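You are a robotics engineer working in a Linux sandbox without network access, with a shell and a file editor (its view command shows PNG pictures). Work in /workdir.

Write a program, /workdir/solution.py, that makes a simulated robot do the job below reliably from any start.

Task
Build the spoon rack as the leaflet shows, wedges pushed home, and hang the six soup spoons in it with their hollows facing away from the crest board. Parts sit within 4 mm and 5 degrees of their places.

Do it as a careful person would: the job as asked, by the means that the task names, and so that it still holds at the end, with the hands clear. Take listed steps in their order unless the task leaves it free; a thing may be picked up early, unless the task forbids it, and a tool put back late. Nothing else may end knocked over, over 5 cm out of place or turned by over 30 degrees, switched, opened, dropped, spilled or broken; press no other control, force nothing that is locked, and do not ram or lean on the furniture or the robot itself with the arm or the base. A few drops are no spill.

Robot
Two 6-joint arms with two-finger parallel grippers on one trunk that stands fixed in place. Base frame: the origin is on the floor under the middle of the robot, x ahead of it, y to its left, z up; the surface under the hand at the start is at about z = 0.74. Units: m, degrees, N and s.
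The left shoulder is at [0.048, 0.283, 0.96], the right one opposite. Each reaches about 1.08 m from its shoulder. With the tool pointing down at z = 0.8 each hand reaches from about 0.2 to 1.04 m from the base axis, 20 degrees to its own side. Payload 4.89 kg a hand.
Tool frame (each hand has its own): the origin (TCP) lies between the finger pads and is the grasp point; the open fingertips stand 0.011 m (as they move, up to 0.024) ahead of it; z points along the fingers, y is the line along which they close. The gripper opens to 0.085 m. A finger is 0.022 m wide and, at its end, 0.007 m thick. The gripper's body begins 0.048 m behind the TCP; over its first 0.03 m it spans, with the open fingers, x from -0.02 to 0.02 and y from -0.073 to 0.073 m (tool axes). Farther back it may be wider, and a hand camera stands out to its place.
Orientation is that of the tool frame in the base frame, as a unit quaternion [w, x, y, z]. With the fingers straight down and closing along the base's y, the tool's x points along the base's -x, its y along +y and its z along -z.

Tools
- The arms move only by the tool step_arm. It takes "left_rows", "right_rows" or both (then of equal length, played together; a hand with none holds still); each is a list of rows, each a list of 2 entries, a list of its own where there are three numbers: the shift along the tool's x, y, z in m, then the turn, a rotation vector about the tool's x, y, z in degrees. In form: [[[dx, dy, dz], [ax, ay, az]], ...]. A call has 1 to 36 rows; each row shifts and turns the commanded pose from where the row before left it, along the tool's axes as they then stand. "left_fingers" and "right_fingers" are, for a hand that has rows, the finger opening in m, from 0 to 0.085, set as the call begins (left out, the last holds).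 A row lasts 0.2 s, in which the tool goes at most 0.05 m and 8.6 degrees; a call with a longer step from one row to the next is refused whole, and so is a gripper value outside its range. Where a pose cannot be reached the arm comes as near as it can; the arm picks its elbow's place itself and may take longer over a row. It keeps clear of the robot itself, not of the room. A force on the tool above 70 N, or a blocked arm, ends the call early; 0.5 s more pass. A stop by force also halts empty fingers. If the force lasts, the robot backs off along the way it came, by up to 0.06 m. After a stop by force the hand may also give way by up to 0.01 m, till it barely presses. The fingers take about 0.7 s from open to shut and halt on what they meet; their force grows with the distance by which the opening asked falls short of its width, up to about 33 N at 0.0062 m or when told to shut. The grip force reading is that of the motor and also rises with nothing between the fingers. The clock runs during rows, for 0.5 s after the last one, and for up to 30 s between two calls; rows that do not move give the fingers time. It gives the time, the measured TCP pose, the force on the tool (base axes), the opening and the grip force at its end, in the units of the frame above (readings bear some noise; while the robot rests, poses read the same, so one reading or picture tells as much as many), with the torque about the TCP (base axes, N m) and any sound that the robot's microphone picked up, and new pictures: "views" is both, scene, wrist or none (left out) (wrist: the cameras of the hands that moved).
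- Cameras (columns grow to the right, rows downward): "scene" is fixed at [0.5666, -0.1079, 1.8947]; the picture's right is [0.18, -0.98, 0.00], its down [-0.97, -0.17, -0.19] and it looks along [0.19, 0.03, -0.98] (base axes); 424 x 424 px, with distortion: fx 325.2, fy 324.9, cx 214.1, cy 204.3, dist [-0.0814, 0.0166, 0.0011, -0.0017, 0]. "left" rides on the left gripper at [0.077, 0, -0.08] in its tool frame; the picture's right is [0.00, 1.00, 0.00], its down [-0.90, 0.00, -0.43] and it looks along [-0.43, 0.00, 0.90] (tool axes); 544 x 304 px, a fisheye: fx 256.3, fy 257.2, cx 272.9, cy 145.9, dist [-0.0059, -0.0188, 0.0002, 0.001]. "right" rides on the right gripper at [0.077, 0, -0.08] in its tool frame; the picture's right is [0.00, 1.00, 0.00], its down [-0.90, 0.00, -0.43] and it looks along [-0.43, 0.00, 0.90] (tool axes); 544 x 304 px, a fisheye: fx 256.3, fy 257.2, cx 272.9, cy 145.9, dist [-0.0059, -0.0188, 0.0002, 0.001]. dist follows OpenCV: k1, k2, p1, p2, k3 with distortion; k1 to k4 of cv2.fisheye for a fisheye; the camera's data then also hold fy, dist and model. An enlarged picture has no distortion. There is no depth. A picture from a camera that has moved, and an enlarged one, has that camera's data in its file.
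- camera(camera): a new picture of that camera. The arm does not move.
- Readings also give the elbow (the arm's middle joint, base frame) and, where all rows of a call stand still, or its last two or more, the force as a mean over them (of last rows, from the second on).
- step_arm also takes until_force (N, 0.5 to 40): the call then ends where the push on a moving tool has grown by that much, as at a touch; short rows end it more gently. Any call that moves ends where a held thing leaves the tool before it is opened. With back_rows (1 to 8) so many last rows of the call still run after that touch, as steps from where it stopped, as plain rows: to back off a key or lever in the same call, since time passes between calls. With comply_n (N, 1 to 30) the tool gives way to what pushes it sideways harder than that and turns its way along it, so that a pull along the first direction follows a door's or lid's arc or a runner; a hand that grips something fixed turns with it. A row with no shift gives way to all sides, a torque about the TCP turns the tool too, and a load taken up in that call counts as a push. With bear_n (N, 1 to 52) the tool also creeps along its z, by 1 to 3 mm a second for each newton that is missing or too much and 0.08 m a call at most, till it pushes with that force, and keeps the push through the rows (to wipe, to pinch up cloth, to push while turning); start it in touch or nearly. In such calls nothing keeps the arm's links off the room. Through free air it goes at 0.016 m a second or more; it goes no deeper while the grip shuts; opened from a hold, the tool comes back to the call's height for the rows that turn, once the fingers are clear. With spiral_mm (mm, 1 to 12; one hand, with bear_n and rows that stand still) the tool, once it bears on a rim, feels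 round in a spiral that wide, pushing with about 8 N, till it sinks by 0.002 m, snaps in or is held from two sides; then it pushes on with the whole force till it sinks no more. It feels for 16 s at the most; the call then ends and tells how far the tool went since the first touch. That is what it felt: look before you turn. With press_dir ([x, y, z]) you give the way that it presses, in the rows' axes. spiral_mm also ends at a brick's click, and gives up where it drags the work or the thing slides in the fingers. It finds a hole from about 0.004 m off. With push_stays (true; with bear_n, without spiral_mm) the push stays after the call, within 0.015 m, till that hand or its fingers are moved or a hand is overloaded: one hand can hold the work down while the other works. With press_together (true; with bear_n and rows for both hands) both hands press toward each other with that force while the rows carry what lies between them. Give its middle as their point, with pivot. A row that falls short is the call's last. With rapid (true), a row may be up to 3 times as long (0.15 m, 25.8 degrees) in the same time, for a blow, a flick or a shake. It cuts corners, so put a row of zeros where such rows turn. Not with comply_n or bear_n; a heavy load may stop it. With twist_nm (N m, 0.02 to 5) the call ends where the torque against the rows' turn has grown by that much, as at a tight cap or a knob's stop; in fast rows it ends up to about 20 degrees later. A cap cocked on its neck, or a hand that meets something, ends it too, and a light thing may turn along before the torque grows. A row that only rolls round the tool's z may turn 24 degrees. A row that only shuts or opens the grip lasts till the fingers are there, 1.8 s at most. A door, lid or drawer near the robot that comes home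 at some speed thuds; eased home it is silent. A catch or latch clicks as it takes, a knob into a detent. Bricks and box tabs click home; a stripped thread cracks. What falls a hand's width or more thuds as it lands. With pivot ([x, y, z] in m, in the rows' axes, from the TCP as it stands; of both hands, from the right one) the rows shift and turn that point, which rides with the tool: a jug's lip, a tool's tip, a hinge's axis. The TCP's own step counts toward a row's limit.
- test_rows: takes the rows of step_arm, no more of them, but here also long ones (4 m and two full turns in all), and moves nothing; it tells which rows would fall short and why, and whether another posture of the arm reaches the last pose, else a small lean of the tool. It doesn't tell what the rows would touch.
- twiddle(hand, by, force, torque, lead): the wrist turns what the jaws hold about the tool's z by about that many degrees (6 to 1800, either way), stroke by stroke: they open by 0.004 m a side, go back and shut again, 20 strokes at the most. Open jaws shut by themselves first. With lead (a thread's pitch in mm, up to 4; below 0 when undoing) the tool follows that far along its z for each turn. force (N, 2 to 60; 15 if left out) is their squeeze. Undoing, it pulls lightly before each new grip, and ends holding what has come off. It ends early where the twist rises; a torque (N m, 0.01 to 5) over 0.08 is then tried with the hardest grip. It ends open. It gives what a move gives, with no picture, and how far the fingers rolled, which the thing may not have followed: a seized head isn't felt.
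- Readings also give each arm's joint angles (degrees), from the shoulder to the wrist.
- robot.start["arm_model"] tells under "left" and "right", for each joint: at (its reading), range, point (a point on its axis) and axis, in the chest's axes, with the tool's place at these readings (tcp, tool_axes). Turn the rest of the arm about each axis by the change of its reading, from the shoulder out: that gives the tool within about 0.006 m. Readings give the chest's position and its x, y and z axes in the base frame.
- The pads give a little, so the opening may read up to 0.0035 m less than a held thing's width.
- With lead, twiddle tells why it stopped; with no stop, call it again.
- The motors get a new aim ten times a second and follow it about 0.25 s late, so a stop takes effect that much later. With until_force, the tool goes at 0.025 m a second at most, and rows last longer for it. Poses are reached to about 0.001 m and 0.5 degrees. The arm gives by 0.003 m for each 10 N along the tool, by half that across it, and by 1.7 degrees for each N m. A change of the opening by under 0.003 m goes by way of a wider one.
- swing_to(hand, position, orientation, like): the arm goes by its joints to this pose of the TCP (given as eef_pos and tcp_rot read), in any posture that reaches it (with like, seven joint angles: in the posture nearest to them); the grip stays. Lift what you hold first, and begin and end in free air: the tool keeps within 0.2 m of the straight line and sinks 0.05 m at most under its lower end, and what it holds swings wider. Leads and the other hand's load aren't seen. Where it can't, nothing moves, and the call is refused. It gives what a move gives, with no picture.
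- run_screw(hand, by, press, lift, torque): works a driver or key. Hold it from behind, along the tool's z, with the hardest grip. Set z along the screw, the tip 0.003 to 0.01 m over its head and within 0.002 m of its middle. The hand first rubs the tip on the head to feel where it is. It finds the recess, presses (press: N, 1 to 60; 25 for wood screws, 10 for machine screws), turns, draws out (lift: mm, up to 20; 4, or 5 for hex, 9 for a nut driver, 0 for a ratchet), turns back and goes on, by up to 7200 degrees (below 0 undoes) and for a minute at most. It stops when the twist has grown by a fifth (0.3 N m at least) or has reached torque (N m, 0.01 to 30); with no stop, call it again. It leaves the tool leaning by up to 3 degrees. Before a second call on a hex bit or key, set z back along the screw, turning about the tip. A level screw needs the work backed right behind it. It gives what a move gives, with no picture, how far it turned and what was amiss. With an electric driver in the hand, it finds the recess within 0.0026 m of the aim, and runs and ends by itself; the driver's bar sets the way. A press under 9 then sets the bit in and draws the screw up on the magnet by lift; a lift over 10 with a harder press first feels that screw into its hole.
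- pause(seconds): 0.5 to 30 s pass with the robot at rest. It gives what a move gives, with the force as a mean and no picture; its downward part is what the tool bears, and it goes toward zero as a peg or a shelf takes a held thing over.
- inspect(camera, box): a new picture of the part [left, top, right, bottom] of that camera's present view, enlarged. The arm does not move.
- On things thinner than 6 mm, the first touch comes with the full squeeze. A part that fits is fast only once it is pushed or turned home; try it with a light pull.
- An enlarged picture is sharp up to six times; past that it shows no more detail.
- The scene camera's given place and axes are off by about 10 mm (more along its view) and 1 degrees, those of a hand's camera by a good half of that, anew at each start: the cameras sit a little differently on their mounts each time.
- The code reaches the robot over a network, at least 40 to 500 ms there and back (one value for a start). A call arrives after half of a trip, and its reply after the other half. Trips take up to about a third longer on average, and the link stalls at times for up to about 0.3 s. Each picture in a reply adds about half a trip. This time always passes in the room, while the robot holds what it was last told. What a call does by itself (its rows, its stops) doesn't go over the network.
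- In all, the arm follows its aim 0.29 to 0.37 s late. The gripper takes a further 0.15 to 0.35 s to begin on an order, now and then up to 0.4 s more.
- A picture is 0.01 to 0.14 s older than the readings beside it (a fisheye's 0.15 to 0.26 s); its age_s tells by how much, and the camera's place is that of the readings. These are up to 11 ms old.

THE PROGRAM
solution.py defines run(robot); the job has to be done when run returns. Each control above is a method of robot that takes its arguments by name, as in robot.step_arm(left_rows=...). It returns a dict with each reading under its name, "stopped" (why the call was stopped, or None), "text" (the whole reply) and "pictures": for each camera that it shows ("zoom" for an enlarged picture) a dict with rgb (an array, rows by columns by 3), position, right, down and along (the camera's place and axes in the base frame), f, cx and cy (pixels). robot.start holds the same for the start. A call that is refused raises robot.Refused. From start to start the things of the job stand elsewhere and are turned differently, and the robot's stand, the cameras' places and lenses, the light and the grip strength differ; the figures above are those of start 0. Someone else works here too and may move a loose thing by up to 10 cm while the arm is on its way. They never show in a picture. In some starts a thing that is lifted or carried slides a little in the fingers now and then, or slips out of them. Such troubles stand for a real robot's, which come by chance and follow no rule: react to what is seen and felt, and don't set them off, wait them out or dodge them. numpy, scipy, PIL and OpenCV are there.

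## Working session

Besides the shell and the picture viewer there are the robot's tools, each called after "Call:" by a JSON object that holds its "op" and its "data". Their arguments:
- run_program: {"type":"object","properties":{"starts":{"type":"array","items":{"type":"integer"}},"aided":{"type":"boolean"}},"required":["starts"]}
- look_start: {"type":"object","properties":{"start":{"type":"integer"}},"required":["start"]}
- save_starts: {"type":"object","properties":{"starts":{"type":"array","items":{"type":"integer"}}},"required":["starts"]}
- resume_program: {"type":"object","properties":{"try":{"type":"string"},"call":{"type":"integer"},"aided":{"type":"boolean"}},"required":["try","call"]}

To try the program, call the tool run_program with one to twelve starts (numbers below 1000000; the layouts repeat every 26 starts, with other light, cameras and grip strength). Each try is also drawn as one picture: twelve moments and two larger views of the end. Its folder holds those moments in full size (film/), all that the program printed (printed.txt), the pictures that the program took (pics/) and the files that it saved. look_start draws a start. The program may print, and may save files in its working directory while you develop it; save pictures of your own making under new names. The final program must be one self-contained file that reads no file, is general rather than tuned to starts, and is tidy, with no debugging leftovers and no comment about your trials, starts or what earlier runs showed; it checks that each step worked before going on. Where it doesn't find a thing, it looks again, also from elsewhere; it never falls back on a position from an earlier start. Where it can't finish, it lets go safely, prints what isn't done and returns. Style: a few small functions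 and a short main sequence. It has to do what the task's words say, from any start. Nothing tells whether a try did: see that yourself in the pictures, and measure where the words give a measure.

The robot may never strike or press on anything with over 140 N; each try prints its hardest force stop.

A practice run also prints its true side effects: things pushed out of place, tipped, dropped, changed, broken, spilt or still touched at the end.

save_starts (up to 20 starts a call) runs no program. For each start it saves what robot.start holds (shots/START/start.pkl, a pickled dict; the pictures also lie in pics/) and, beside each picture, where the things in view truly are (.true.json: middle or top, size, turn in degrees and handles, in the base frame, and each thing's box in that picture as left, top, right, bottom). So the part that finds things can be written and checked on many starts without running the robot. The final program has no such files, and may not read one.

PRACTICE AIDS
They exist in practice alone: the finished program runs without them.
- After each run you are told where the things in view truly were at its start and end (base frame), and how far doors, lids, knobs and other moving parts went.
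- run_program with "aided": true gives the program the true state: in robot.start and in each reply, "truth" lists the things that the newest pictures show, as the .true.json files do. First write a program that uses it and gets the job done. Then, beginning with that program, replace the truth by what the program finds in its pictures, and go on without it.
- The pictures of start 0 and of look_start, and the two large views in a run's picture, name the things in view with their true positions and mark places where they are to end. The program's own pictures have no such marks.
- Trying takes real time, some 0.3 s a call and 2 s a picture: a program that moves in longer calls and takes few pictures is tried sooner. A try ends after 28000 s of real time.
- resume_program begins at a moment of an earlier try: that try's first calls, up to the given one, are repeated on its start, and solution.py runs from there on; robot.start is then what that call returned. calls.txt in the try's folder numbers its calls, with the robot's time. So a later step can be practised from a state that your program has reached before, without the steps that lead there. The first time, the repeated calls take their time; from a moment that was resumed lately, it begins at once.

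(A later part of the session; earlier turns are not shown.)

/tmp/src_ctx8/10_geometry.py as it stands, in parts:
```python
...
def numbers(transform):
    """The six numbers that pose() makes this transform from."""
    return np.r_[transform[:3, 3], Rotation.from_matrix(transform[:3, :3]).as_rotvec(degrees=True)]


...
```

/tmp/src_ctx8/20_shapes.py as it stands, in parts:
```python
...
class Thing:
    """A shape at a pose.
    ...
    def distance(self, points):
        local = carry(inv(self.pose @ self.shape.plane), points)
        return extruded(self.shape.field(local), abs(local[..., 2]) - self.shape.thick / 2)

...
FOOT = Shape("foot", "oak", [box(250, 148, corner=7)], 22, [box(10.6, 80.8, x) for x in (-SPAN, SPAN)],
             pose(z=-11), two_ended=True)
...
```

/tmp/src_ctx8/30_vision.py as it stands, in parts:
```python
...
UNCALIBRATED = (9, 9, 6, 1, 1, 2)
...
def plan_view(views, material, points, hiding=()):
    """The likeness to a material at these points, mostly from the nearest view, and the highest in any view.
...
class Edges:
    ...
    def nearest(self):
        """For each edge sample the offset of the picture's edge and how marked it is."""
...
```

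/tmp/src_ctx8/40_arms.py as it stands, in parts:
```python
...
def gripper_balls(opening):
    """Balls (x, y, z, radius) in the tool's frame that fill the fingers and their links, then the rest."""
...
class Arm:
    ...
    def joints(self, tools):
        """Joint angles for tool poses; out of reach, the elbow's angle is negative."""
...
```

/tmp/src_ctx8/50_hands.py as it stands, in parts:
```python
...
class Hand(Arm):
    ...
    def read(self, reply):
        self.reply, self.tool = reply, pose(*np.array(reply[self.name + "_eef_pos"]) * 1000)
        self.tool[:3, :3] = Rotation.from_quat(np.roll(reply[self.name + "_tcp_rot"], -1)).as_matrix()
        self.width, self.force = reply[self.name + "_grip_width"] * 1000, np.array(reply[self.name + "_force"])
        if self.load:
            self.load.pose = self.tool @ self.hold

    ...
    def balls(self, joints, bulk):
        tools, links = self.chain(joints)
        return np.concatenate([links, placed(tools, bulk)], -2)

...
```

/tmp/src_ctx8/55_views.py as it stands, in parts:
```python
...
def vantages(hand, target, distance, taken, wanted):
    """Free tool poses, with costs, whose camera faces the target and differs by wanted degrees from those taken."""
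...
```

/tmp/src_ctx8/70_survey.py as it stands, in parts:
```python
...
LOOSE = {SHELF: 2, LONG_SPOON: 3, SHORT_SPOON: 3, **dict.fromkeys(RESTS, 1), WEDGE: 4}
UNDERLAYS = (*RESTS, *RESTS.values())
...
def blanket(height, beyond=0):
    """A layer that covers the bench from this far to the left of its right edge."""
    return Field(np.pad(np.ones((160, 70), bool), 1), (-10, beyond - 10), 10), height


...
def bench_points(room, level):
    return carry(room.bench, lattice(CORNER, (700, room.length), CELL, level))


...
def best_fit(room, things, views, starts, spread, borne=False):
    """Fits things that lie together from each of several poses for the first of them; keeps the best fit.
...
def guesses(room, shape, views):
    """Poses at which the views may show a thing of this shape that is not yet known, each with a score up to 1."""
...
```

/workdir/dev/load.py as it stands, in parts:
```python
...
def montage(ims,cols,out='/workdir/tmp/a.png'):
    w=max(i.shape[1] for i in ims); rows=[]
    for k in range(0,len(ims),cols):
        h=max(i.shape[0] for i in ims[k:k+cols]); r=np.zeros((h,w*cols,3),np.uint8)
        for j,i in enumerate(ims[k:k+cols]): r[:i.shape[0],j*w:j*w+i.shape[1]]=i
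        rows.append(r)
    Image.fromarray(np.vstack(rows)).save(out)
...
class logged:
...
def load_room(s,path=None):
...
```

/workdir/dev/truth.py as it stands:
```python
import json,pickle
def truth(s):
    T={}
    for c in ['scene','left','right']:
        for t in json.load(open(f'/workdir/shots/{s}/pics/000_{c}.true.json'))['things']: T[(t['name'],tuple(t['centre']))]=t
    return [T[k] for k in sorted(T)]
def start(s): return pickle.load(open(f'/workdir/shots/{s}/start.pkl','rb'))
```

```bash
cd /workdir && grep -n "^def insert" -B45 -A32 runs/017_start9/solution.py | sed -n 1,100p; for d in runs/015_start0 runs/017_start{4,9,10,11,12,17,18,19,21,23}; do echo -n "$d: "; awk '/== fill [01] /{on=1; printf "|"} /== fill [2-9] /{on=0} / - insert/{i=1} / - (verify|locate|grasp)/{i=0} on&&i&&/until_force/{printf "p"}' $d/log.txt; echo; done
```

```text
1323-        views = locate(room, move.thing, move.hand)
1324-        move = plan(move.thing)
1325-        grasp(room, move, views)
1326-        move.hand.shift(move.thing.lift, 6)
1327-        room.stock = [thing for thing in room.stock if thing is not move.thing]
1328-        move.thing.lift, move.thing.awry = LIFT, move.thing.awry or move.grip.rough
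1329-    return move
1330-
1331-
1332-def put_down(move):
1333-    """Lays the load on the bench at the move's spot."""
1334-    hand, thing = move.hand, move.thing
1335-    goal = move.target @ inv(hand.hold)
1336-    hand.go(shifted(goal, LIFT))
1337-    hand.shift(-12 * Z)
1338-    hand.shift(Z * (goal[2, 3] - hand.tool[2, 3] - 2), 2, until_force=3)
1339-    hand.release(move.grip.width + 22)
1340-    thing.pose, thing.awry, thing.relays = move.target, False, thing.relays + 1
1341-
1342-
1343-def check_hold(room, hand, view):
1344-    """Corrects the load's pose in the hand from a view of it."""
1345-    thing = hand.load
1346-    fit = Fit([thing], [view], (2, 0.4, 2, 1.5, 2.5, 1.5), room.things, hand.tool)
1347-    if thing.shape in LOOSE and fit.support > 0.5:
1348-        hand.hold = inv(hand.tool) @ thing.pose
1349-    thing.pose = hand.tool @ hand.hold
1350-
1351-
1352-def check_rack(room, views, spread):
1353-    """Corrects the rack's pose from views of it."""
1354-    boards = [thing for thing in room.rack if thing.shape.radius > 100]
1355-    fit = Fit(boards, views, np.array(LEVEL) * spread / LEVEL[0], room.things)
1356-    if fit.seen > 30 and fit.support < 0.33:
1357-        fit.place(np.zeros(6))
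1358-        raise Trouble("the rack is not where it was")
1359-    for thing in room.rack:
1360-        thing.pose = thing.pose if thing in boards else fit.motion @ thing.pose
1361-
1362-
1363-def seated_tool(room, move, hold, shift):
1364-    """The tool's pose with the move's part, so held, at this shift from its seat."""
1365-    return room.rack[0].pose @ pose(*shift) @ move.seat.pose @ move.target @ inv(hold)
1366-
1367-
1368:def insert(room, move):
1369-    """Brings the load into its seat, feeling for the opening if it does not go in at once, and lets go."""
1370-    hand, thing, seat = move.hand, move.thing, move.seat
1371-    hand.go(seated_tool(room, move, hand.hold, seat.stage))
1372-    view = hand.look()
1373-    check_hold(room, hand, view)
1374-    check_rack(room, [view], 1.5)
1375-    goal, axes, level = seated_tool(room, move, hand.hold, 0 * Z), room.rack[0].pose[:3, :3], seat.shape is WEDGE
1376-    out, across = axes @ seat.out, goal[:3, 1]
1377-    for slide, side in PECKS:
1378-        offset = out * (seat.depth + 5) + (3 * Z if level else np.cross(across, out) * slide) + across * side
1379-        hand.settle(shifted(goal, offset))
1380-        if level:
1381-            hand.shift(-6 * Z, 0.5, until_force=1.5)
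1382-        hand.shift(-out * (seat.depth + 5 + seat.beyond), 2, until_force=seat.force)
1383-        if (hand.tool - goal)[:3, 3] @ out < 8:
1384-            break
1385-    else:
1386-        hand.settle(shifted(goal, axes @ seat.stage), 3)
1387-        thing.awry = seat.shape in LOOSE
1388-        raise Trouble(f"{seat.name} did not go in")
1389-    hand.load, thing.pose, thing.seat = None, room.rack[0].pose @ seat.pose @ move.target, seat
1390-    room.rack.append(thing)
1391-    if level:
1392-        hand.grip(move.grip.width + 10)
1393-        drive_home(room, move)
1394-    else:
1395-        hand.release(move.grip.width + 10)
1396-
1397-
1398-def drive_home(room, move):
1399-    """Pushes on a wedge's head with the shut fingers till it is tight."""
1400-    hand, out = move.hand, room.rack[0].pose[:3, :3] @ move.seat.out
runs/015_start0: |p|p
runs/017_start4: |p|p
runs/017_start9: |p|pppp
runs/017_start10: |p|p
runs/017_start11: |p|p
runs/017_start12: ||ppppppppp|ppppppppp|ppppppppp|pppppppp|p
runs/017_start17: |p|p
runs/017_start18: |pppp|p
runs/017_start19: |p|p
runs/017_start21: |pp|p
runs/017_start23: 
```

```bash
cd /workdir && awk '/== fill 2/{c++} c==1' runs/018_start13/log.txt | sed "s/{'until_force': 10}/U/; s/stopped in row \([0-9]*\).*/S\1/" | cut -c1-170 | sed -n '/grasp/,$p' | head -60
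```

```text
 - grasp shelf right w44 at[ 0  0 -3] lean10 tw0 bank0 cam[-1.  0.] cost 0.0 to seat #155 cpu166
     r #156 t410 n6 open 58.0  at [ 546.8 -467.8  815.3] err [-1.1 -1.1 -1.2] 0.4 F [-0.3  0.2 -0.5] w58.4   
   fit shelf [46] sup 0.79 seen 274 [-0.6 -0.4  0.9 -0.1  0.2  0. ] TRUE-belief [0.9 0.1 0. ] yaw 0.0 tilt 0/2 
   fit shelf [44, 45, 46] sup 0.77 seen 962 [-0.2 -0.3  0.5 -0.7  0.2  0.1] TRUE-belief [ 0.7 -0.2  0.4] yaw 0.0 tilt 0/1 
     r #158 t413 n3   at [ 543.5 -469.3  792.3] err [-1.  -0.6  0.5] 0.2 F [-0.2  0.1  0.1] w58.4   
     r #159 t414 n1   at [ 543.8 -469.   791.2] err [-1.  -0.3  0. ] 0.1 F [-0.6 -0.2 -0.8] w58.4   
     r #160 t415 n5  {'until_force': 5} at [ 542.1 -469.7  777.7] err [-0.7  0.5  0.3] 0.1 F [-0.4 -0.8 -0.3] w58.4   
     r #161 t416 n1   at [ 542.  -470.4  777.8] err [-0.7  0.8  0.5] 0.2 F [-0.2  0.3 -0.2] w58.4   
     r #162 t418 n1 open 0.0  at [ 542.1 -470.4  777.9] err [-0.6  0.8  0.6] 0.2 F [-0.3 -0.3  2.5] w44.2   
     r #163 t420 n6   at [ 542.9 -471.5  811.4] err [ 0.2 -0.3  0.1] 0.3 F [-0.1  0.1 -1.1] w44.2   
 - insert  #163 cpu167
     r #164 t428 n28   at [ 631.8 -539.6  936.4] err [-0.7 -0.1 -0.8] 0.2 F [-0.6  0.6 -1.7] w44.2   
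   fit shelf [47] sup 0.74 seen 212 [-0.5 -0.1  4.2 -0.4 -0.7 -0. ] TRUE-belief [-0.4 -0.2  0.1] yaw 0.3 tilt 0/1 
   fit shelf [47] sup 0.72 seen 213 [-0.5 -0.2  4.3 -0.7 -0.7 -0.1] TRUE-belief [-0.4 -0.2  0.2] yaw 0.3 tilt 0/1 
   fit foot+ [47] sup 0.70 seen 320 [-0.7  0.8  0.   0.  -0.   0.2] TRUE-belief [-0.7 -0.   0. ] yaw 0.1 tilt 0/0 
 - peck 0 0 #165 cpu169
     r #166 t430 n2   at [ 633.1 -539.4  922.3] err [-0.6  0.7  1.4] 0.3 F [-0.3  0.2 -0.9] w44.2   
     r #167 t431 n1   at [ 632.9 -539.4  920. ] err [-0.9  1.1  0.4] 0.4 F [ 0.4  1.  -1. ] w44.2   
     r #168 t432 n1   at [ 634.  -539.5  920.7] err [-0.1  1.4  0.9] 0.3 F [ 0.3  0.1 -0.8] w44.2   
     r #169 t433 n1   at [ 633.6 -540.6  921. ] err [-0.1  0.6  1.3] 0.3 F [ 0.4  0.3 -0.7] w44.2   
     r #170 t434 n1   at [ 632.9 -540.4  920.7] err [-0.6  0.4  1.3] 0.2 F [-0.7  0.6 -1.2] w44.2   
     r #171 t437 n24  U at [ 632.6 -540.8  903.2] err [-0.9  0.  -0. ] 0.5 F [-0.2  0.4  0.2] w44.2 S12
     r #172 t439 n4   at [ 633.2 -541.8  926.4] err [-0.3 -1.   0.9] 0.2 F [-0.4 -0.2 -1.6] w44.2   
   fit shelf [48] sup 0.74 seen 214 [ 1.4 -0.  -0.1 -0.  -4.8  0.1] TRUE-belief [-0.4  0.4  0.3] yaw 0.0 tilt 5/5 
   fit shelf [48] sup 0.75 seen 214 [ 1.5 -0.1 -0.2 -0.1 -4.9  0.1] TRUE-belief [-0.4  0.3  0.3] yaw 0.0 tilt 5/5 
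   fit foot+ [48] sup 0.45 seen 298 [-0.4  0.1  0.   0.   0.   0. ] TRUE-belief [-1.  -0.2  0. ] yaw 0.1 tilt 0/0 
 - peck 0 1.4 #173 cpu169
     r #174 t442 n2   at [ 633.4 -542.3  922.2] err [-0.7 -1.6  2.8] 0.3 F [-0.8  0.6  2.4] w44.2   
     r #175 t443 n1   at [ 633.6 -541.8  922. ] err [-0.7 -1.5  4.1] 0.6 F [ 0.  -0.7  6.6] w44.2   
     r #176 t444 n1   at [ 633.4 -542.1  921.3] err [-1.  -1.8  4.7] 0.6 F [ 1.4 -0.3  7.1] w44.2   
     r #177 t444 n1   at [ 633.8 -541.8  920.7] err [-0.8 -1.7  4.9] 0.6 F [0.2 0.  5.9] w44.2   
     r #178 t446 n24  U at [ 634.4 -541.4  919.1] err [-0.2 -1.3  3.3] 0.2 F [-0.1 -0.8  1.3] w44.2 S5
     r #179 t447 n1   at [ 634.2 -541.3  925. ] err [-0.4 -1.2  3.3] 0.2 F [-0.6 -0.2 -2.6] w44.2   
   fit shelf [49] sup 0.72 seen 216 [ 2.2 -0.1 -0.5 -0.  -6.   0.1] TRUE-belief [-0.6 -0.4  0.1] yaw 0.1 tilt 5/6 
   fit shelf [49] sup 0.72 seen 218 [ 2.3 -0.1 -0.5 -0.2 -6.2  0.1] TRUE-belief [-0.6 -0.5  0. ] yaw 0.1 tilt 5/6 
   fit foot+ [49] sup 0.38 seen 315 [-0.4  0.2  0.   0.   0.   0.2] TRUE-belief [-1.4 -0.4  0. ] yaw -0.2 tilt 0/0 
 - peck 0 -1.4 #180 cpu170
     r #181 t450 n2   at [ 630.7 -540.5  918.6] err [-0.3 -0.6  3.4] 0.3 F [-0.3  1.2 -2.2] w44.2   
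     r #182 t454 n24  U at [ 630.  -541.4  888.1] err [-1.  -1.5 -0.2] 0.9 F [-1.   0.5 -1. ] w44.2 S20
     r #183 t456 n6   at [ 630.9 -540.8  925.1] err [-0.1 -0.9  1.2] 0.3 F [-0.4 -0.2 -1.4] w44.2   
   fit shelf [50] sup 0.69 seen 223 [-1.   0.1 -0.2 -0.1  3.5 -0.3] TRUE-belief [-0.9 -0.4  0.5] yaw 0.5 tilt 4/3 
   fit shelf [50] sup 0.69 seen 223 [-1.1  0.  -0.  -0.2  3.7 -0.4] TRUE-belief [-0.9 -0.4  0.6] yaw 0.5 tilt 4/3 
   fit foot+ [50] sup 0.39 seen 309 [ 0.8 -0.5 -0.   0.  -0.  -0.1] TRUE-belief [-0.5 -0.1  0. ] yaw -0.1 tilt 0/0 
 - peck 2 0 #184 cpu171
     r #185 t458 n1   at [ 630.6 -542.5  920.4] err [ 0.3 -0.4  2.7] 0.8 F [-1.9  0.3  3.4] w44.2   
     r #186 t459 n1   at [ 629.9 -542.6  918.9] err [-0.  -0.1  2.3] 0.7 F [-2.4  1.5  3.4] w44.2   
     r #187 t461 n24  U at [ 629.7 -543.   914.7] err [-0.2 -0.5  0.1] 0.5 F [-0.3  0.4  0.6] w44.2 S5
     r #188 t462 n2   at [ 629.6 -542.8  923.5] err [-0.3 -0.3 -0.3] 0.3 F [-0.1  0.5 -1. ] w44.2   
   fit shelf [51] sup 0.75 seen 205 [-2.4 -0.1 -0.2 -0.4  7.6 -0.3] TRUE-belief [-0.8 -0.6 -0. ] yaw -0.2 tilt 8/7 
   fit shelf [51] sup 0.75 seen 209 [-2.5 -0.2 -0.2 -0.7  7.7 -0.4] TRUE-belief [-0.8 -0.5 -0.1] yaw -0.2 tilt 8/7 
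   fit foot+ [51] sup 0.22 seen 254 [-1.1  0.5  0.   0.   0.   0.4] TRUE-belief [-1.6 -0.5  0. ] yaw -0.4 tilt 0/0 
!! TROUBLE the rack is not where it was
== review  #189 cpu172
     r #190 t469 n17   at [ 439.2 -766.6 1055.5] err [-1.   0.6  0.4] 0.4 F [ 0.8 -0.6 -1. ] w44.2   
     r #192 t471 n3   at [ 465.4 -719.6 1065.1] err [0.1 0.  0.4] 0.3 F [ 0.7 -0.7 -1.5] w44.2   
     r #194 t474 n3   at [ 513.6 -693.5 1045.2] err [-0.7 -0.5 -2.3] 0.2 F [ 0.5  0.  -0.4] w44.2   
     r #196 t477 n4   at [ 625.8 -608.3 1045. ] err [0.7 2.4 2.5] 0.1 F [ 0.5 -0.5 -0.3] w44.2   
     r #198 t480 n5   at [ 732.3 -513.3 1038.6] err [ 1.4  0.9 -0.3] 0.1 F [ 0.9  0.  -0.7] w44.2   
     r #200 t483 n7   at [ 846.1 -415.6 1040. ] err [ 2.  -0.4  1.1] 0.2 F [-0.4  0.1 -1.2] w44.2   
     r #202 t486 n4   at [ 939.1 -304.3 1034.8] err [-4.  -2.2 -4.1] 0.2 F [ 0.4  0.  -0.4] w44.2   
```

```bash
cd /workdir && awk '/== fill 0/{c++} c>=1' runs/018_start5/log.txt | sed "s/{'until_force': 10}/U/; s/stopped in row \([0-9]*\)/S\1/" | cut -c1-200 | sed -n '/grasp/,$p' | head -64 | grep -v "t2[4-9][0-9] n[0-9]*   at .* w10" ; cat tmp/v.py
```

```text
 - grasp side right w10 at[  0   6 114] lean40 tw0 bank0 cam[ 0. -1.] cost 0.5 to seat #63 cpu113
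     r #64 t225 n9 open 34.0  at [868.6 124.7 931.5] err [0.  0.5 1.4] 0.3 F [0.  0.6 0.1] w34.5   
   fit side [26] sup 0.83 seen 169 [0.5 0.8 0.4 0.4 0.1 0.2] TRUE-belief [-0.3 -0.1 -0.5] yaw -0.1 tilt 0/1 
     r #66 t228 n3   at [885.8 123.5 910. ] err [ 0.5 -0.1  0.4] 0.2 F [0.  0.  0.2] w34.5   
     r #67 t230 n5  {'until_force': 5} at [894.3 123.9 898.8] err [-0.   0.4 -0.1] 0.2 F [ 0.5  0.3 -0.1] w34.5   
     r #68 t232 n1 open 0.0  at [894.2 124.  898.7] err [-0.1  0.5 -0.2] 0.2 F [0.5 0.1 0.2] w10.0   
     r #69 t234 n6   at [895.1 123.2 932.7] err [ 0.8 -0.3 -0.2] 0.3 F [-0.1 -0.9 -1.7] w10.0   
 - insert  #69 cpu113
     r #70 t238 n15   at [ 870.1 -151.9  947.7] err [0.7 0.7 5.7] 1.0 F [2.7 2.3 6.7] w10.5   
   fit side [27] sup 0.53 seen 101 [-2.1  0.3  0.2 -1.1 -8.2  0.3] TRUE-belief [-10.2  -0.6 -36.4] yaw -1.2 tilt 2/9 
   fit side [27] sup 0.59 seen 102 [-2.3  0.4  0.3 -1.2 -8.4  0.3] TRUE-belief [-10.6  -0.8 -36.5] yaw -1.3 tilt 2/9 
   fit foot [27] sup 0.26 seen 165 [ 3.5 -3.4 -0.  -0.  -0.  -0.6] TRUE-belief [  0.6 -72.   -0.3] yaw -4.3 tilt 0/0 
!! TROUBLE the rack is not where it was
== review  #71 cpu114
  found sh[740 -42 759] sh[649   2 759] lo[ 675 -478  752] lo[ 694 -254  760] lo[ 699 -332  760] sh[ 966 -407  748] sh[ 841 -485  759] sp[ 882 -364  743] sp[ 703 -330  743] we[848 464 746] we[754 169 
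== build  #85 cpu177
== fill 0 a side #85 cpu177
 - insert  #85 cpu177
     r #86 t299 n25   at [ 855.9 -228.3  948.1] err [ 0.5 -0.1  7.4] 1.9 F [-1.   2.6 13.7] w12.3   
   fit side [35] sup 0.46 seen 132 [-3.2 -0.4  1.8 -0.2 -5.5  2.2] TRUE-belief [  8.3   5.1 -30.3] yaw 2.2 tilt 22/7 
   fit side [35] sup 0.47 seen 132 [-4.1 -0.4  4.7 -0.1 -4.2  2.3] TRUE-belief [  7.    5.1 -28. ] yaw 2.4 tilt 22/6 
   fit foot [35] sup 0.90 seen 196 [ 0.   0.1  0.   0.   0.  -0.1] TRUE-belief [ 0.2 -0.2  0. ] yaw 0.1 tilt 0/0 
 - peck 0 0 #87 cpu177
     r #88 t302 n3   at [ 854.9 -227.7  922.2] err [0.1 0.9 6. ] 1.0 F [-2.8  2.8 18.1] w14.8   
     r #89 t303 n1   at [ 855.  -228.6  922.1] err [-0.1  0.4  7.6] 1.2 F [-3.3  2.7 19.3] w14.8   
     r #90 t304 n1   at [ 855.2 -228.8  921.6] err [-0.1  0.   8.5] 1.3 F [-2.8  3.5 20.7] w14.8   
     r #91 t305 n1   at [ 855.1 -228.5  920.8] err [-0.3  0.   8.9] 1.5 F [-3.1  2.9 20.3] w14.1   
     r #92 t306 n1   at [ 855.6 -228.4  920.7] err [0.  0.  9.4] 1.3 F [-3.   4.4 22.1] w14.1   
     r #93 t307 n1   at [ 855.3 -227.4  920.2] err [-0.1  0.9  9.5] 1.2 F [-3.3  4.7 22.1] w13.9   
     r #94 t310 n16  U at [ 855.9 -228.   894.9] err [0.5 0.3 0.2] 1.1 F [-0.1  0.6 -1.2] w10.0 S11 (right hand): the force on the tool changed by as mu  
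     r #95 t312 n1 open 20.0  at [ 855.8 -227.9  895.2] err [0.4 0.4 0.5] 1.0 F [0.1 0.3 0.1] w20.4   
     r #96 t313 n4   at [ 834.7 -228.8  929.2] err [-0.  -1.6  0.3] 1.0 F [0.  0.3 0.7] w20.4   
 - verify side #97 cpu178
     r #98 t320 n16   at [ 841.7 -227.5  989. ] err [-1.6  0.  14.9] 1.1 F [-5.6  0.6 25.6] w20.4   
   fit foot+ [36, 37] sup 0.40 seen 878 [ 2.   1.8  0.  -0.   0.   0.4] TRUE-belief [ 0.4 -0.2  0. ] yaw -0.3 tilt 0/0 
   fit side [36, 37] sup 0.21 seen 500 [ 2.3  1.2  0.8 -0.9  0.1 -1.7] TRUE-belief [-20.2   0.    2.2] yaw 1.4 tilt 34/1 
     r #100 t326 n11   at [ 835.8 -148.3  968.9] err [-2.   2.  25.1] 2.9 F [-9.7 -2.3 47. ] w31.3   
   fit foot+ [37, 38] sup 0.23 seen 1040 [-0.8  1.5  0.  -0.   0.  -0.4] TRUE-belief [-101.1   45.9    4. ] yaw 55.1 tilt 2/0 
  TRUE rack: si[108.  -18.8  83. ] y1 t36 si[-43.  305.1  86. ] y-64 t0
!! TROUBLE the rack is not where it was
== review  #101 cpu180
     r #102 t329 n7   at [ 848.3 -164.4  993.4] err [0. 0. 0.] 0.0 F [-0.1  1.   2.5] w19.6 S4 (right hand): the held thing left the tool; the comma  
!! TROUBLE the right arm was stopped: S4 (right hand): the held thing left the tool; the commanded pose is now the measured one
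  found sh[740 -42 759] sh[649   2 759] lo[ 675 -478  752] lo[ 694 -254  760] lo[ 699 -332  760] sh[ 966 -407  748] sh[ 841 -485  759] sp[ 882 -364  743] sp[ 703 -330  743] we[848 464 746] we[754 169 
== review  #102 cpu180
     r #103 t331 n5   at [ 768.  -306.3 1043.6] err [-0.2 -0.3 -1.1] 0.5 F [ 0.2 -0.6 -0.2] w19.6   
     r #105 t334 n4   at [ 884.2 -190.8 1037.6] err [ 0.3  1.4 -1.3] 0.6 F [-0.2  0.3  0.9] w19.6   
     r #107 t338 n5   at [ 718.3  -92.4 1063.5] err [-0.6 -0.5 -1.2] 0.4 F [0.5 0.6 0.7] w19.6   
     r #109 t341 n5   at [ 882.1    8.  1046.4] err [-0.2 -0.1 -1.1] 0.5 F [-0.7  0.  -0.1] w19.6   
     r #111 t344 n5   at [ 717.2  105.3 1056.2] err [-1.  -0.6 -1.1] 0.1 F [ 0.   0.  -0.7] w19.6   
     r #113 t347 n5   at [ 867.6  187.7 1007.7] err [0.1 0.  0.5] 0.1 F [-0.3  0.4  0.7] w19.6   
     r #115 t353 n19   at [ 470.9 -285.3 1116.3] err [-0.6  0.7 -0.5] 0.2 F [ 0.2  0.2 -0.2] w19.6   
     l #116 t355 n5   at [ 665.7  502.2 1057.2] err [-0.2  0.4 -0.1] 0.3 F [0.1 0.3 0.3] w85.2   
  found sh[611 -97 760] lo[ 699 -332  760] lo[ 694 -254  760] lo[ 675 -478  750] sh[ 967 -407  747] sh[ 842 -487  759] sh[ 863 -300  756] sp[ 882 -365  743] sp[ 704 -331  743] we[696 313 746] we[695 3
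== build  #117 cpu230
== fill 1 a side #117 cpu230
 - locate side [901.2 193.7 852. ] #117 cpu230
# v.py run cols scale idx...   (overlay of believed poses at the time of the picture)
exec(open('/workdir/dev/load.py').read())
V=logged(sys.argv[1]); ims=[]
for i in sys.argv[4:]:
    raw=i.endswith('r'); v=V[int(i.rstrip('r'))]
    im=draw(v,[] if raw else v.things,scale=float(sys.argv[3])); cv2.putText(im,i,(5,20),0,.7,(255,0,0),2); ims.append(im)
montage(ims,int(sys.argv[2]))
```

View /workdir/runs/018_start5/film.png

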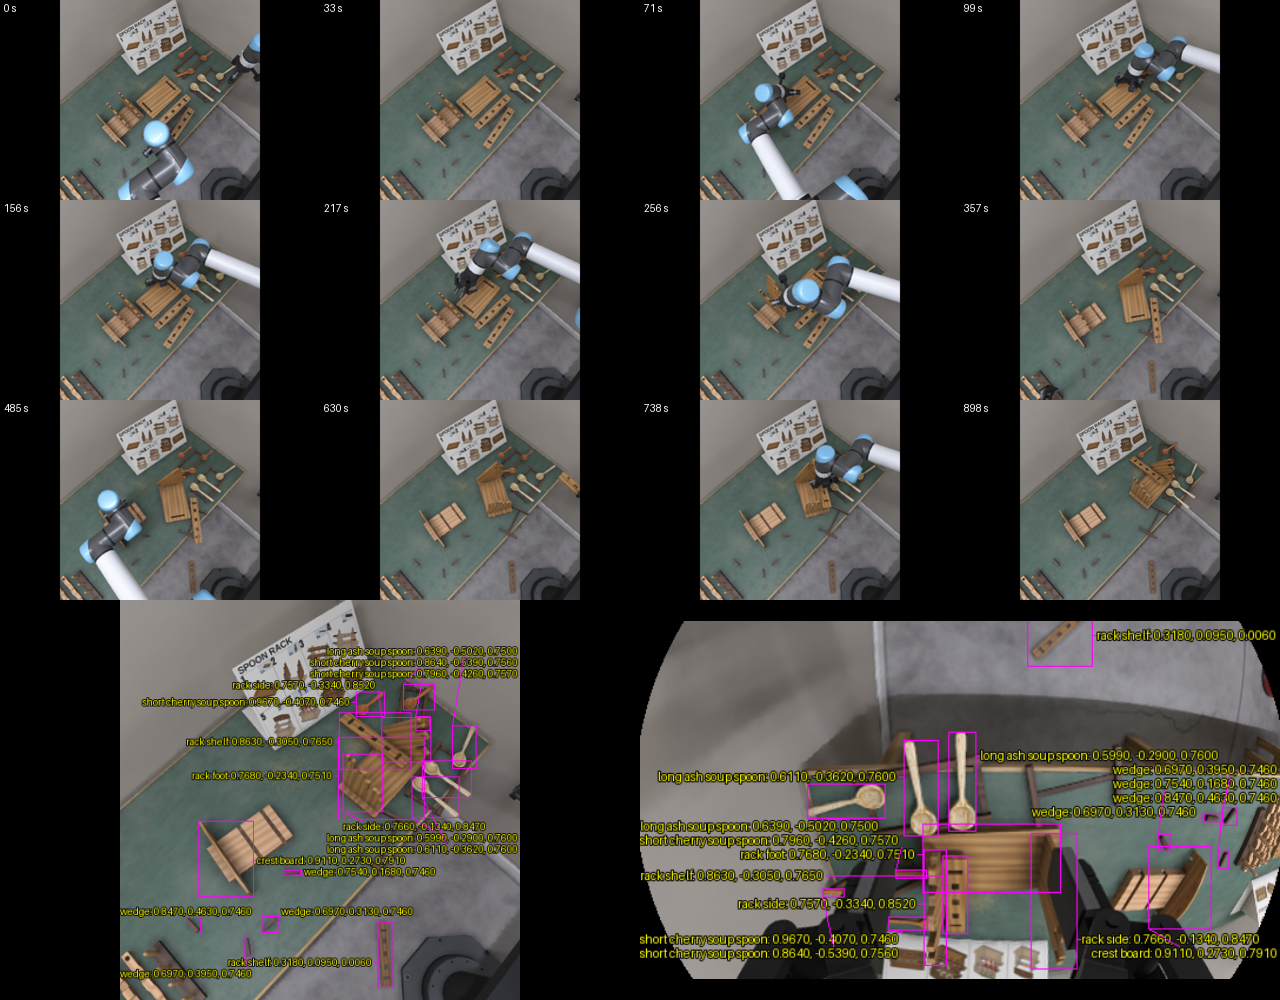

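```bash
cd /workdir && for s in 25 16; do echo "--- $s"; grep -E "== fill|== build|TRUE rack: we|fit wedge \[[0-9]+, [0-9]+\] sup.*|push_home|until_force': 4|TROUBLE|verify wedge" runs/018_start$s/log.txt | awk '/== fill 4/{on=1} on' | awk '/verify wedge/{v=1;next} /== fill/{v=0} /fit wedge/{if(!v) next} {print}' | sed "s/{'until_force': 4}/U/; s/stopped in row \([0-9]*\).*/S\1/; s/TRUE-belief/T/" | grep -v "== fill \(8\|9\|1[0-4]\)" | awk '/TRUE rack/{if($0==p) next; p=$0} {print}' | cut -c1-165 | head -50; done
```

```text
--- 25
== fill 4 a wedge #166 cpu210
 - push_home  #184 cpu217
     r #189 t564 n27  U at [ 827.2 -151.5  888. ] err [-0.  -0.6 -0.9] 0.3 F [ 0.3 -3.3  0.5] w0.0   
   fit wedge [61, 62] sup 0.81 seen 49 [-0.5  0.3 -0.4  0.1  0.1  1.1] T [ 0.3 -0.8  0.4] yaw 0.3 tilt 0/0 
  TRUE rack: we[ 98.  -41.2 106. ] y1 t0
== fill 5 a wedge #194 cpu218
 - push_home  #213 cpu224
     l #219 t632 n27  U at [813.7 123.7 889.5] err [ 0.   0.8 -0.9] 0.3 F [-0.3  1.7  0.9] w0.0   
   fit wedge [67, 68] sup 0.81 seen 49 [-1.2  0.3 -0.5 -0.  -0.5  0.7] T [ 0.7 -1.2  0.1] yaw 0.5 tilt 0/0 
  TRUE rack: we[-98.2 -39.9 106. ] y-179 t0 we[ 99.  -41.2 106. ] y1 t1
== fill 6 a wedge #224 cpu225
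 - push_home  #260 cpu243
     r #263 t742 n27  U at [ 882.  -143.3  939.8] err [ 0.3  0.2 -0.2] 0.1 F [-0.4 -1.9 -0.4] w0.0 S27
   fit wedge [76, 77] sup 0.91 seen 32 [-0.5 -0.2  0.1  0.   0.   0.3] T [-0.   0.9 -0.1] yaw 0.7 tilt 0/0 
   fit wedge [77, 78] sup 0.86 seen 56 [-0.7 -0.  -0.8 -0.   0.3  0.5] T [0.  0.7 0.7] yaw 0.7 tilt 0/0 
  TRUE rack: we[-99.2 -39.9 106. ] y-179 t1 we[ 96.8  13.  156. ] y1 t0 we[ 98.  -41.2 107. ] y1 t1
== fill 7 a wedge #270 cpu246
 - push_home  #291 cpu256
     l #295 t825 n27  U at [867.9 122.1 943.3] err [0.2 0.4 0.7] 0.4 F [-0.5  1.1  0.7] w0.1   
   fit wedge [83, 84] sup 0.82 seen 77 [-0.3  0.3 -0.3  0.1 -0.4  0.4] T [ 0.3 -0.  -0.2] yaw -0.1 tilt 0/0 
  TRUE rack: we[-97.4  14.1 156. ] y-180 t0 we[-98.2 -39.9 107. ] y-179 t0 we[ 98.8  12.8 156. ] y1 t1 we[ 99.  -40.2 107. ] y0 t0
   fit wedge [85, 86] sup 0.89 seen 105 [ 0.5  0.3  0.6  0.8 -0.5  0.3] T [0.7 0.5 0.4] yaw -0.2 tilt 0/1 
   fit wedge [85, 86] sup 0.87 seen 21 [-0.6  0.4  0.4  0.  -0.1  0.2] T [ 0.7 -0.4  0.2] yaw 0.9 tilt 0/0 
   fit wedge [86, 87] sup 0.82 seen 70 [-0.2  0.5  0.5 -0.1 -0.2  0.3] T [0.7 0.4 0.1] yaw 0.8 tilt 0/0 
   fit wedge [86, 87] sup 0.00 seen 0 [0. 0. 0. 0. 0. 0.] T [-0.3  0.7 -0.1] yaw 1.1 tilt 1/0 
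   fit wedge [87, 88] sup 0.87 seen 31 [-1.2  0.2 -0.   0.   0.1  0.2] T [-0.5 -0.4 -0.1] yaw 0.8 tilt 1/0 
   fit wedge [88, 89] sup 0.79 seen 66 [-0.5  0.2  0.2  0.1 -0.1  0.4] T [-0.4  0.1 -0.3] yaw 0.8 tilt 1/0 
   fit wedge [88, 89] sup 0.88 seen 25 [ 0.   0.3 -0.1  0.1 -0.2  0. ] T [ 0.2 -0.2 -0.3] yaw 0.1 tilt 0/0 
   fit wedge [89, 90] sup 0.83 seen 55 [-0.1  0.2 -0.1  0.2 -0.2  0.3] T [ 0.3 -0.2 -0.4] yaw -0.1 tilt 0/0 
== build  #314 cpu265
   fit wedge [145, 146] sup 0.60 seen 58 [ 2.1 -0.5  0.2  0.1  0.1  3.8] T [ 1.6 -6.  -0.2] yaw -0.8 tilt 0/0 
  TRUE rack: we[-98.4  14.2 156. ] y-180 t0 we[-99.2 -39.9 106. ] y-180 t0 we[ 99.8  12.8 156. ] y0 t0 we[107.  -40.7 106. ] y3 t0
   fit wedge [145, 146] sup 0.88 seen 16 [ 0.2  0.7 -0.1  0.   0.1  0.8] T [ 0.6  1.3 -0.3] yaw -0.7 tilt 0/0 
   fit wedge [146, 147] sup 0.81 seen 56 [-0.5  0.2 -0.1  0.  -0.   0.4] T [ 0.5  0.5 -0.3] yaw -0.3 tilt 0/0 
   fit wedge [146, 147] sup 0.79 seen 41 [-0.6 -0.3 -0.4 -0.1  0.4  0.3] T [-0.3 -1.5  0.3] yaw -0.2 tilt 0/0 
   fit wedge [146, 147] sup 0.91 seen 30 [-0.5 -0.6  0.1 -0.2  0.  -0.6] T [ 1.  -0.  -0.5] yaw 0.7 tilt 0/0 
   fit wedge [147, 148] sup 0.86 seen 78 [-0.8 -0.3 -0.3  0.1 -0.4 -0.3] T [ 1.  -0.4 -0.1] yaw 0.4 tilt 0/0 
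--- 16
== fill 4 a wedge #149 cpu216
 - push_home  #170 cpu222
     l #174 t486 n27  U at [694.2 500.1 888.3] err [-0.3 -0.3 -0.5] 0.2 F [ 0.2  0.7 -0.7] w0.0 S21
   fit wedge [56, 57] sup 0.72 seen 51 [ 3.9  0.2  0.2 -0.1  0.1  0.2] T [ 0.3  0.4 -0.2] yaw 0.1 tilt 0/0 
   fit wedge [57, 58] sup 0.69 seen 64 [ 3.8  0.4 -0.7 -0.1 -0.1  0.3] T [0.1 0.1 0.7] yaw -0.0 tilt 0/0 
   fit wedge [58, 59] sup 0.68 seen 62 [ 4.2  0.4 -0.5 -0.1  0.1  0.3] T [-0.   0.1  0.5] yaw -0.0 tilt 0/0 
 - push_home  #184 cpu225
     l #187 t522 n34  U at [688.4 502.4 887.5] err [ 0.1 -0.2 -1.8] 0.3 F [ 0.4 -0.3  0.3] w0.0 S34
   fit wedge [60, 61] sup 0.63 seen 65 [-0.1  0.4 -0.6 -0.2  0.1 -0.6] T [-0.2 -0.6  0.6] yaw -0.1 tilt 0/0 
  TRUE rack: we[ 97.3 -40.5 106. ] y-1 t0
== fill 5 a wedge #193 cpu227
 - push_home  #213 cpu232
     l #216 t591 n27  U at [458.5 660.  888.8] err [0.  0.1 0.8] 0.2 F [-1.1  0.1 -0.2] w0.0 S27
   fit wedge [66, 67] sup 0.82 seen 75 [-0.2  0.3 -0.1  0.1 -0.   0.3] T [ 0.3 -0.3  0.1] yaw -0.1 tilt 0/0 
  TRUE rack: we[-97.7 -39.4 106. ] y-180 t0 we[ 98.1 -40.  106. ] y0 t0
== fill 6 a wedge #221 cpu234
!! TROUBLE the wedge slipped out of the left hand
== build  #248 cpu277
== fill 6 a wedge #248 cpu277
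!! TROUBLE the wedge slipped out of the left hand
== build  #275 cpu315
== fill 6 a wedge #275 cpu315
 - push_home  #295 cpu319
     l #298 t824 n27  U at [710.7 554.3 939.9] err [0.5 0.5 0.6] 0.3 F [ 1.  -0.4 -0.5] w0.2 S27
   fit wedge [92, 93] sup 0.66 seen 83 [-0.4 -0.3  0.1 -0.2  0.2  0.5] T [-0.1 -0.6 -0. ] yaw -0.3 tilt 180/0 
  TRUE rack: we[ 97.   13.6 156. ] y0 t180 we[-99.1 -39.1 106. ] y-180 t1 we[ 98.1 -40.  106. ] y0 t1
== fill 7 a wedge #303 cpu320
 - push_home  #322 cpu325
     l #327 t890 n27  U at [487.4 703.5 938.7] err [ 0.  -0.1  0.6] 0.4 F [-0.9  0.1  2.7] w0.1 S27
   fit wedge [98, 99] sup 0.85 seen 73 [-1.7 -0.2  0.2  0.1 -0.4 -0.1] T [ 0.3 -0.  -0.2] yaw 0.3 tilt 0/0 
  TRUE rack: we[ 99.2  13.8 156. ] y0 t179 we[-99.4  15.  156. ] y-180 t0 we[-99.1 -39.1 107. ] y-180 t1 we[ 99.5 -40.2 106. ] y0 t0
   fit wedge [100, 101] sup 0.83 seen 105 [ 0.6  0.2  0.3  0.6 -0.3  0.4] T [ 0.4 -0.5 -0.3] yaw -0.2 tilt 0/1 
   fit wedge [100, 101] sup 0.82 seen 48 [-1.5  0.5  0.2  0.5 -0.  -0.2] T [ 0.8 -0.8  0.8] yaw 0.5 tilt 1/1 
   fit wedge [100, 101] sup 0.83 seen 65 [ 0.2 -0.3  0.2  0.1 -0.5  0.8] T [ 0.3 -0.2 -0.1] yaw -0.5 tilt 179/0 
   fit wedge [100, 101] sup 0.00 seen 0 [0. 0. 0. 0. 0. 0.] T [-0.9  0.4 -0. ] yaw 0.3 tilt 0/0 
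   fit wedge [101, 102] sup 0.81 seen 47 [-1.2 -0.1  0.  -0.1  0.   0.1] T [ 0.1  0.  -0.1] yaw 0.2 tilt 0/0 
== build  #338 cpu329
   fit wedge [151, 152] sup 0.82 seen 85 [ 9.9  0.2  0.2  0.2 -0.1  1.6] T [ 0.2  0.3 -0.1] yaw 0.6 tilt 0/0 
   fit wedge [152, 153] sup 0.81 seen 89 [ 9.4  0.2 -0.3  0.5 -0.1  1.3] T [ 0.6 -0.1  0.4] yaw 0.8 tilt 0/1 
   fit wedge [153, 154] sup 0.43 seen 76 [-6.4  0.5  0.3  0.3 -0.2  0.8] T [13.4 -9.2 -0.2] yaw 1.4 tilt 0/0 
   fit wedge [154, 155] sup 0.47 seen 75 [-4.  -0.3  0.8  0.1  0.   1.5] T [11.8 -7.3 -0.7] yaw 0.6 tilt 0/0 
  TRUE rack: we[100.   14.4 156. ] y0 t180 we[-108.    15.2  156. ] y177 t0 we[-104.9  -39.4  106. ] y178 t0 we[108.4 -39.1 106. ] y2 t0
!! TROUBLE the wedge is not in its place
== build  #547 cpu444
== fill 4 a wedge #547 cpu444
!! TROUBLE a wedge was not found
== build  #561 cpu466
== fill 4 a wedge #561 cpu466
!! TROUBLE a wedge was not found
== build  #577 cpu488
```

```bash
cd /workdir && export OMP_NUM_THREADS=1 OPENBLAS_NUM_THREADS=1
cat > tmp/b1.py <<'E'
exec(open('/workdir/dev/load.py').read())
V=logged('018_start11'); room=load_room(11); h=room.hands[0]; o=room.hands[1]
for v in V[9:]: print(v.index,v.hand,v.tool[:3,3],h.joints(v.tool))
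room.layers=[blanket(130,room.length),blanket(45)]; room.things=[t for t in room.things if t.shape not in (*LOOSE,*UNDERLAYS)]
close=[v for v in V[9:] if v.hand=='left']; h.aim=close[-1].tool
for c,_,tool in sorted(vantages(h,room.rack[0].centre,250,close,75),key=lambda o:o[0])[:2]:
    j=h.joints(tool); b=h.balls(j,gripper_balls(85)); d=spatial.distance.cdist(b[:,:3],o.idle[:,:3])-o.idle[:,3]-b[:,3:]
    print(c,tool[:3,3],tool[:3,2],j,'other',d.min(),np.unravel_index(d.argmin(),d.shape),o.joints(o.rest))
    d=spatial.distance.cdist(b[21:,:3],b[:13,:3])-b[:13,3]-b[21:,3:]; print('self',d.min(),np.unravel_index(d.argmin(),d.shape),len(b)-21)
E
python tmp/b1.py; grep -rh "out of reach" runs/01[5678]*/log.txt | grep -o "row [0-9]*: [a-z' ]*" | sed 's/row [0-9]*//' | sort | uniq -c
```

```text
9 left [864.9  31.1 888. ] [ 8.8  68.38 23.08 82.82 58.29 38.87]
10 left [884.5   0.5 894.8] [ 13.34  69.59  19.03  90.87  69.72 142.76]
11 left [840.1 -23.1 898.4] [ 24.08  68.52  18.94  88.9  101.39 -58.39]
12.385566110998539 [ 791.15 -111.55  853.45] [ 0.58  0.61 -0.53] [  40.48   75.08   28.89  108.59  147.57 -113.02] other 177.0781900738798 (np.int64(18), np.int64(21)) [ -0. -12. 105.  95.  90.  -0.]
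self 16.131158075942494 (np.int64(40), np.int64(11)) 50
14.08664813719929 [784.46 -95.57 860.53] [ 0.66  0.42 -0.62] [  38.33   63.95   52.48  139.16  137.67 -156.78] other 149.6536267586077 (np.int64(19), np.int64(21)) [ -0. -12. 105.  95.  90.  -0.]
self 33.59368387868048 (np.int64(44), np.int64(12)) 50
      2 : the arm would meet the robot's body
```

```bash
cd /workdir && export OMP_NUM_THREADS=1 OPENBLAS_NUM_THREADS=1 && cat > tmp/b2.py <<'E'
exec(open('/workdir/dev/load.py').read())
V=logged('018_start19'); room=load_room(19); room.things=[]; room.bench=V[5].frame; room.length=1400
views=V[2:9]; print(numbers(room.bench),[v.lens.bench for v in V[:2]])
im=plan_view(views,'oak',bench_points(room,22),[])[0]
for score,where in guesses(room,FOOT,views)[:5]:
    t=Thing(FOOT,where); f=best_fit(room,[t],nearest(views,t,1),[where],UNCALIBRATED); print('%.2f %.2f'%(score,f.support),numbers(where),f.seen)
ims=[v.picture['rgb'] for v in views[2:6]]+[np.dstack([np.uint8(np.clip(im,0,1)*255).T[::-1,::-1][:304,100:644]]*3)]
V=logged('018_start2'); ims+=[v.picture['rgb'] for v in V[2:9]]
montage(ims,3)
E
python tmp/b2.py
```

```text
[ 577.19 -567.66  740.      0.      0.     -0.5 ] [array([-0.14, -0.1 ,  4.96], dtype=float32), array([-0.14, -0.11,  5.16], dtype=float32)]
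0.31 0.49 [842.3  246.05 762.     0.     0.    91.5 ] 229.29143656929688
0.30 0.44 [840.55 274.07 762.     0.     0.    91.5 ] 265.59446020664967
0.27 0.23 [851.97 207.97 762.     0.     0.     7.5 ] 225.9492009970391
0.26 0.26 [1110.59 -410.31  762.      0.      0.     63.5 ] 231.16484078787917
0.26 0.31 [1134.78 -388.52  762.      0.      0.    107.5 ] 277.13011121978855
```

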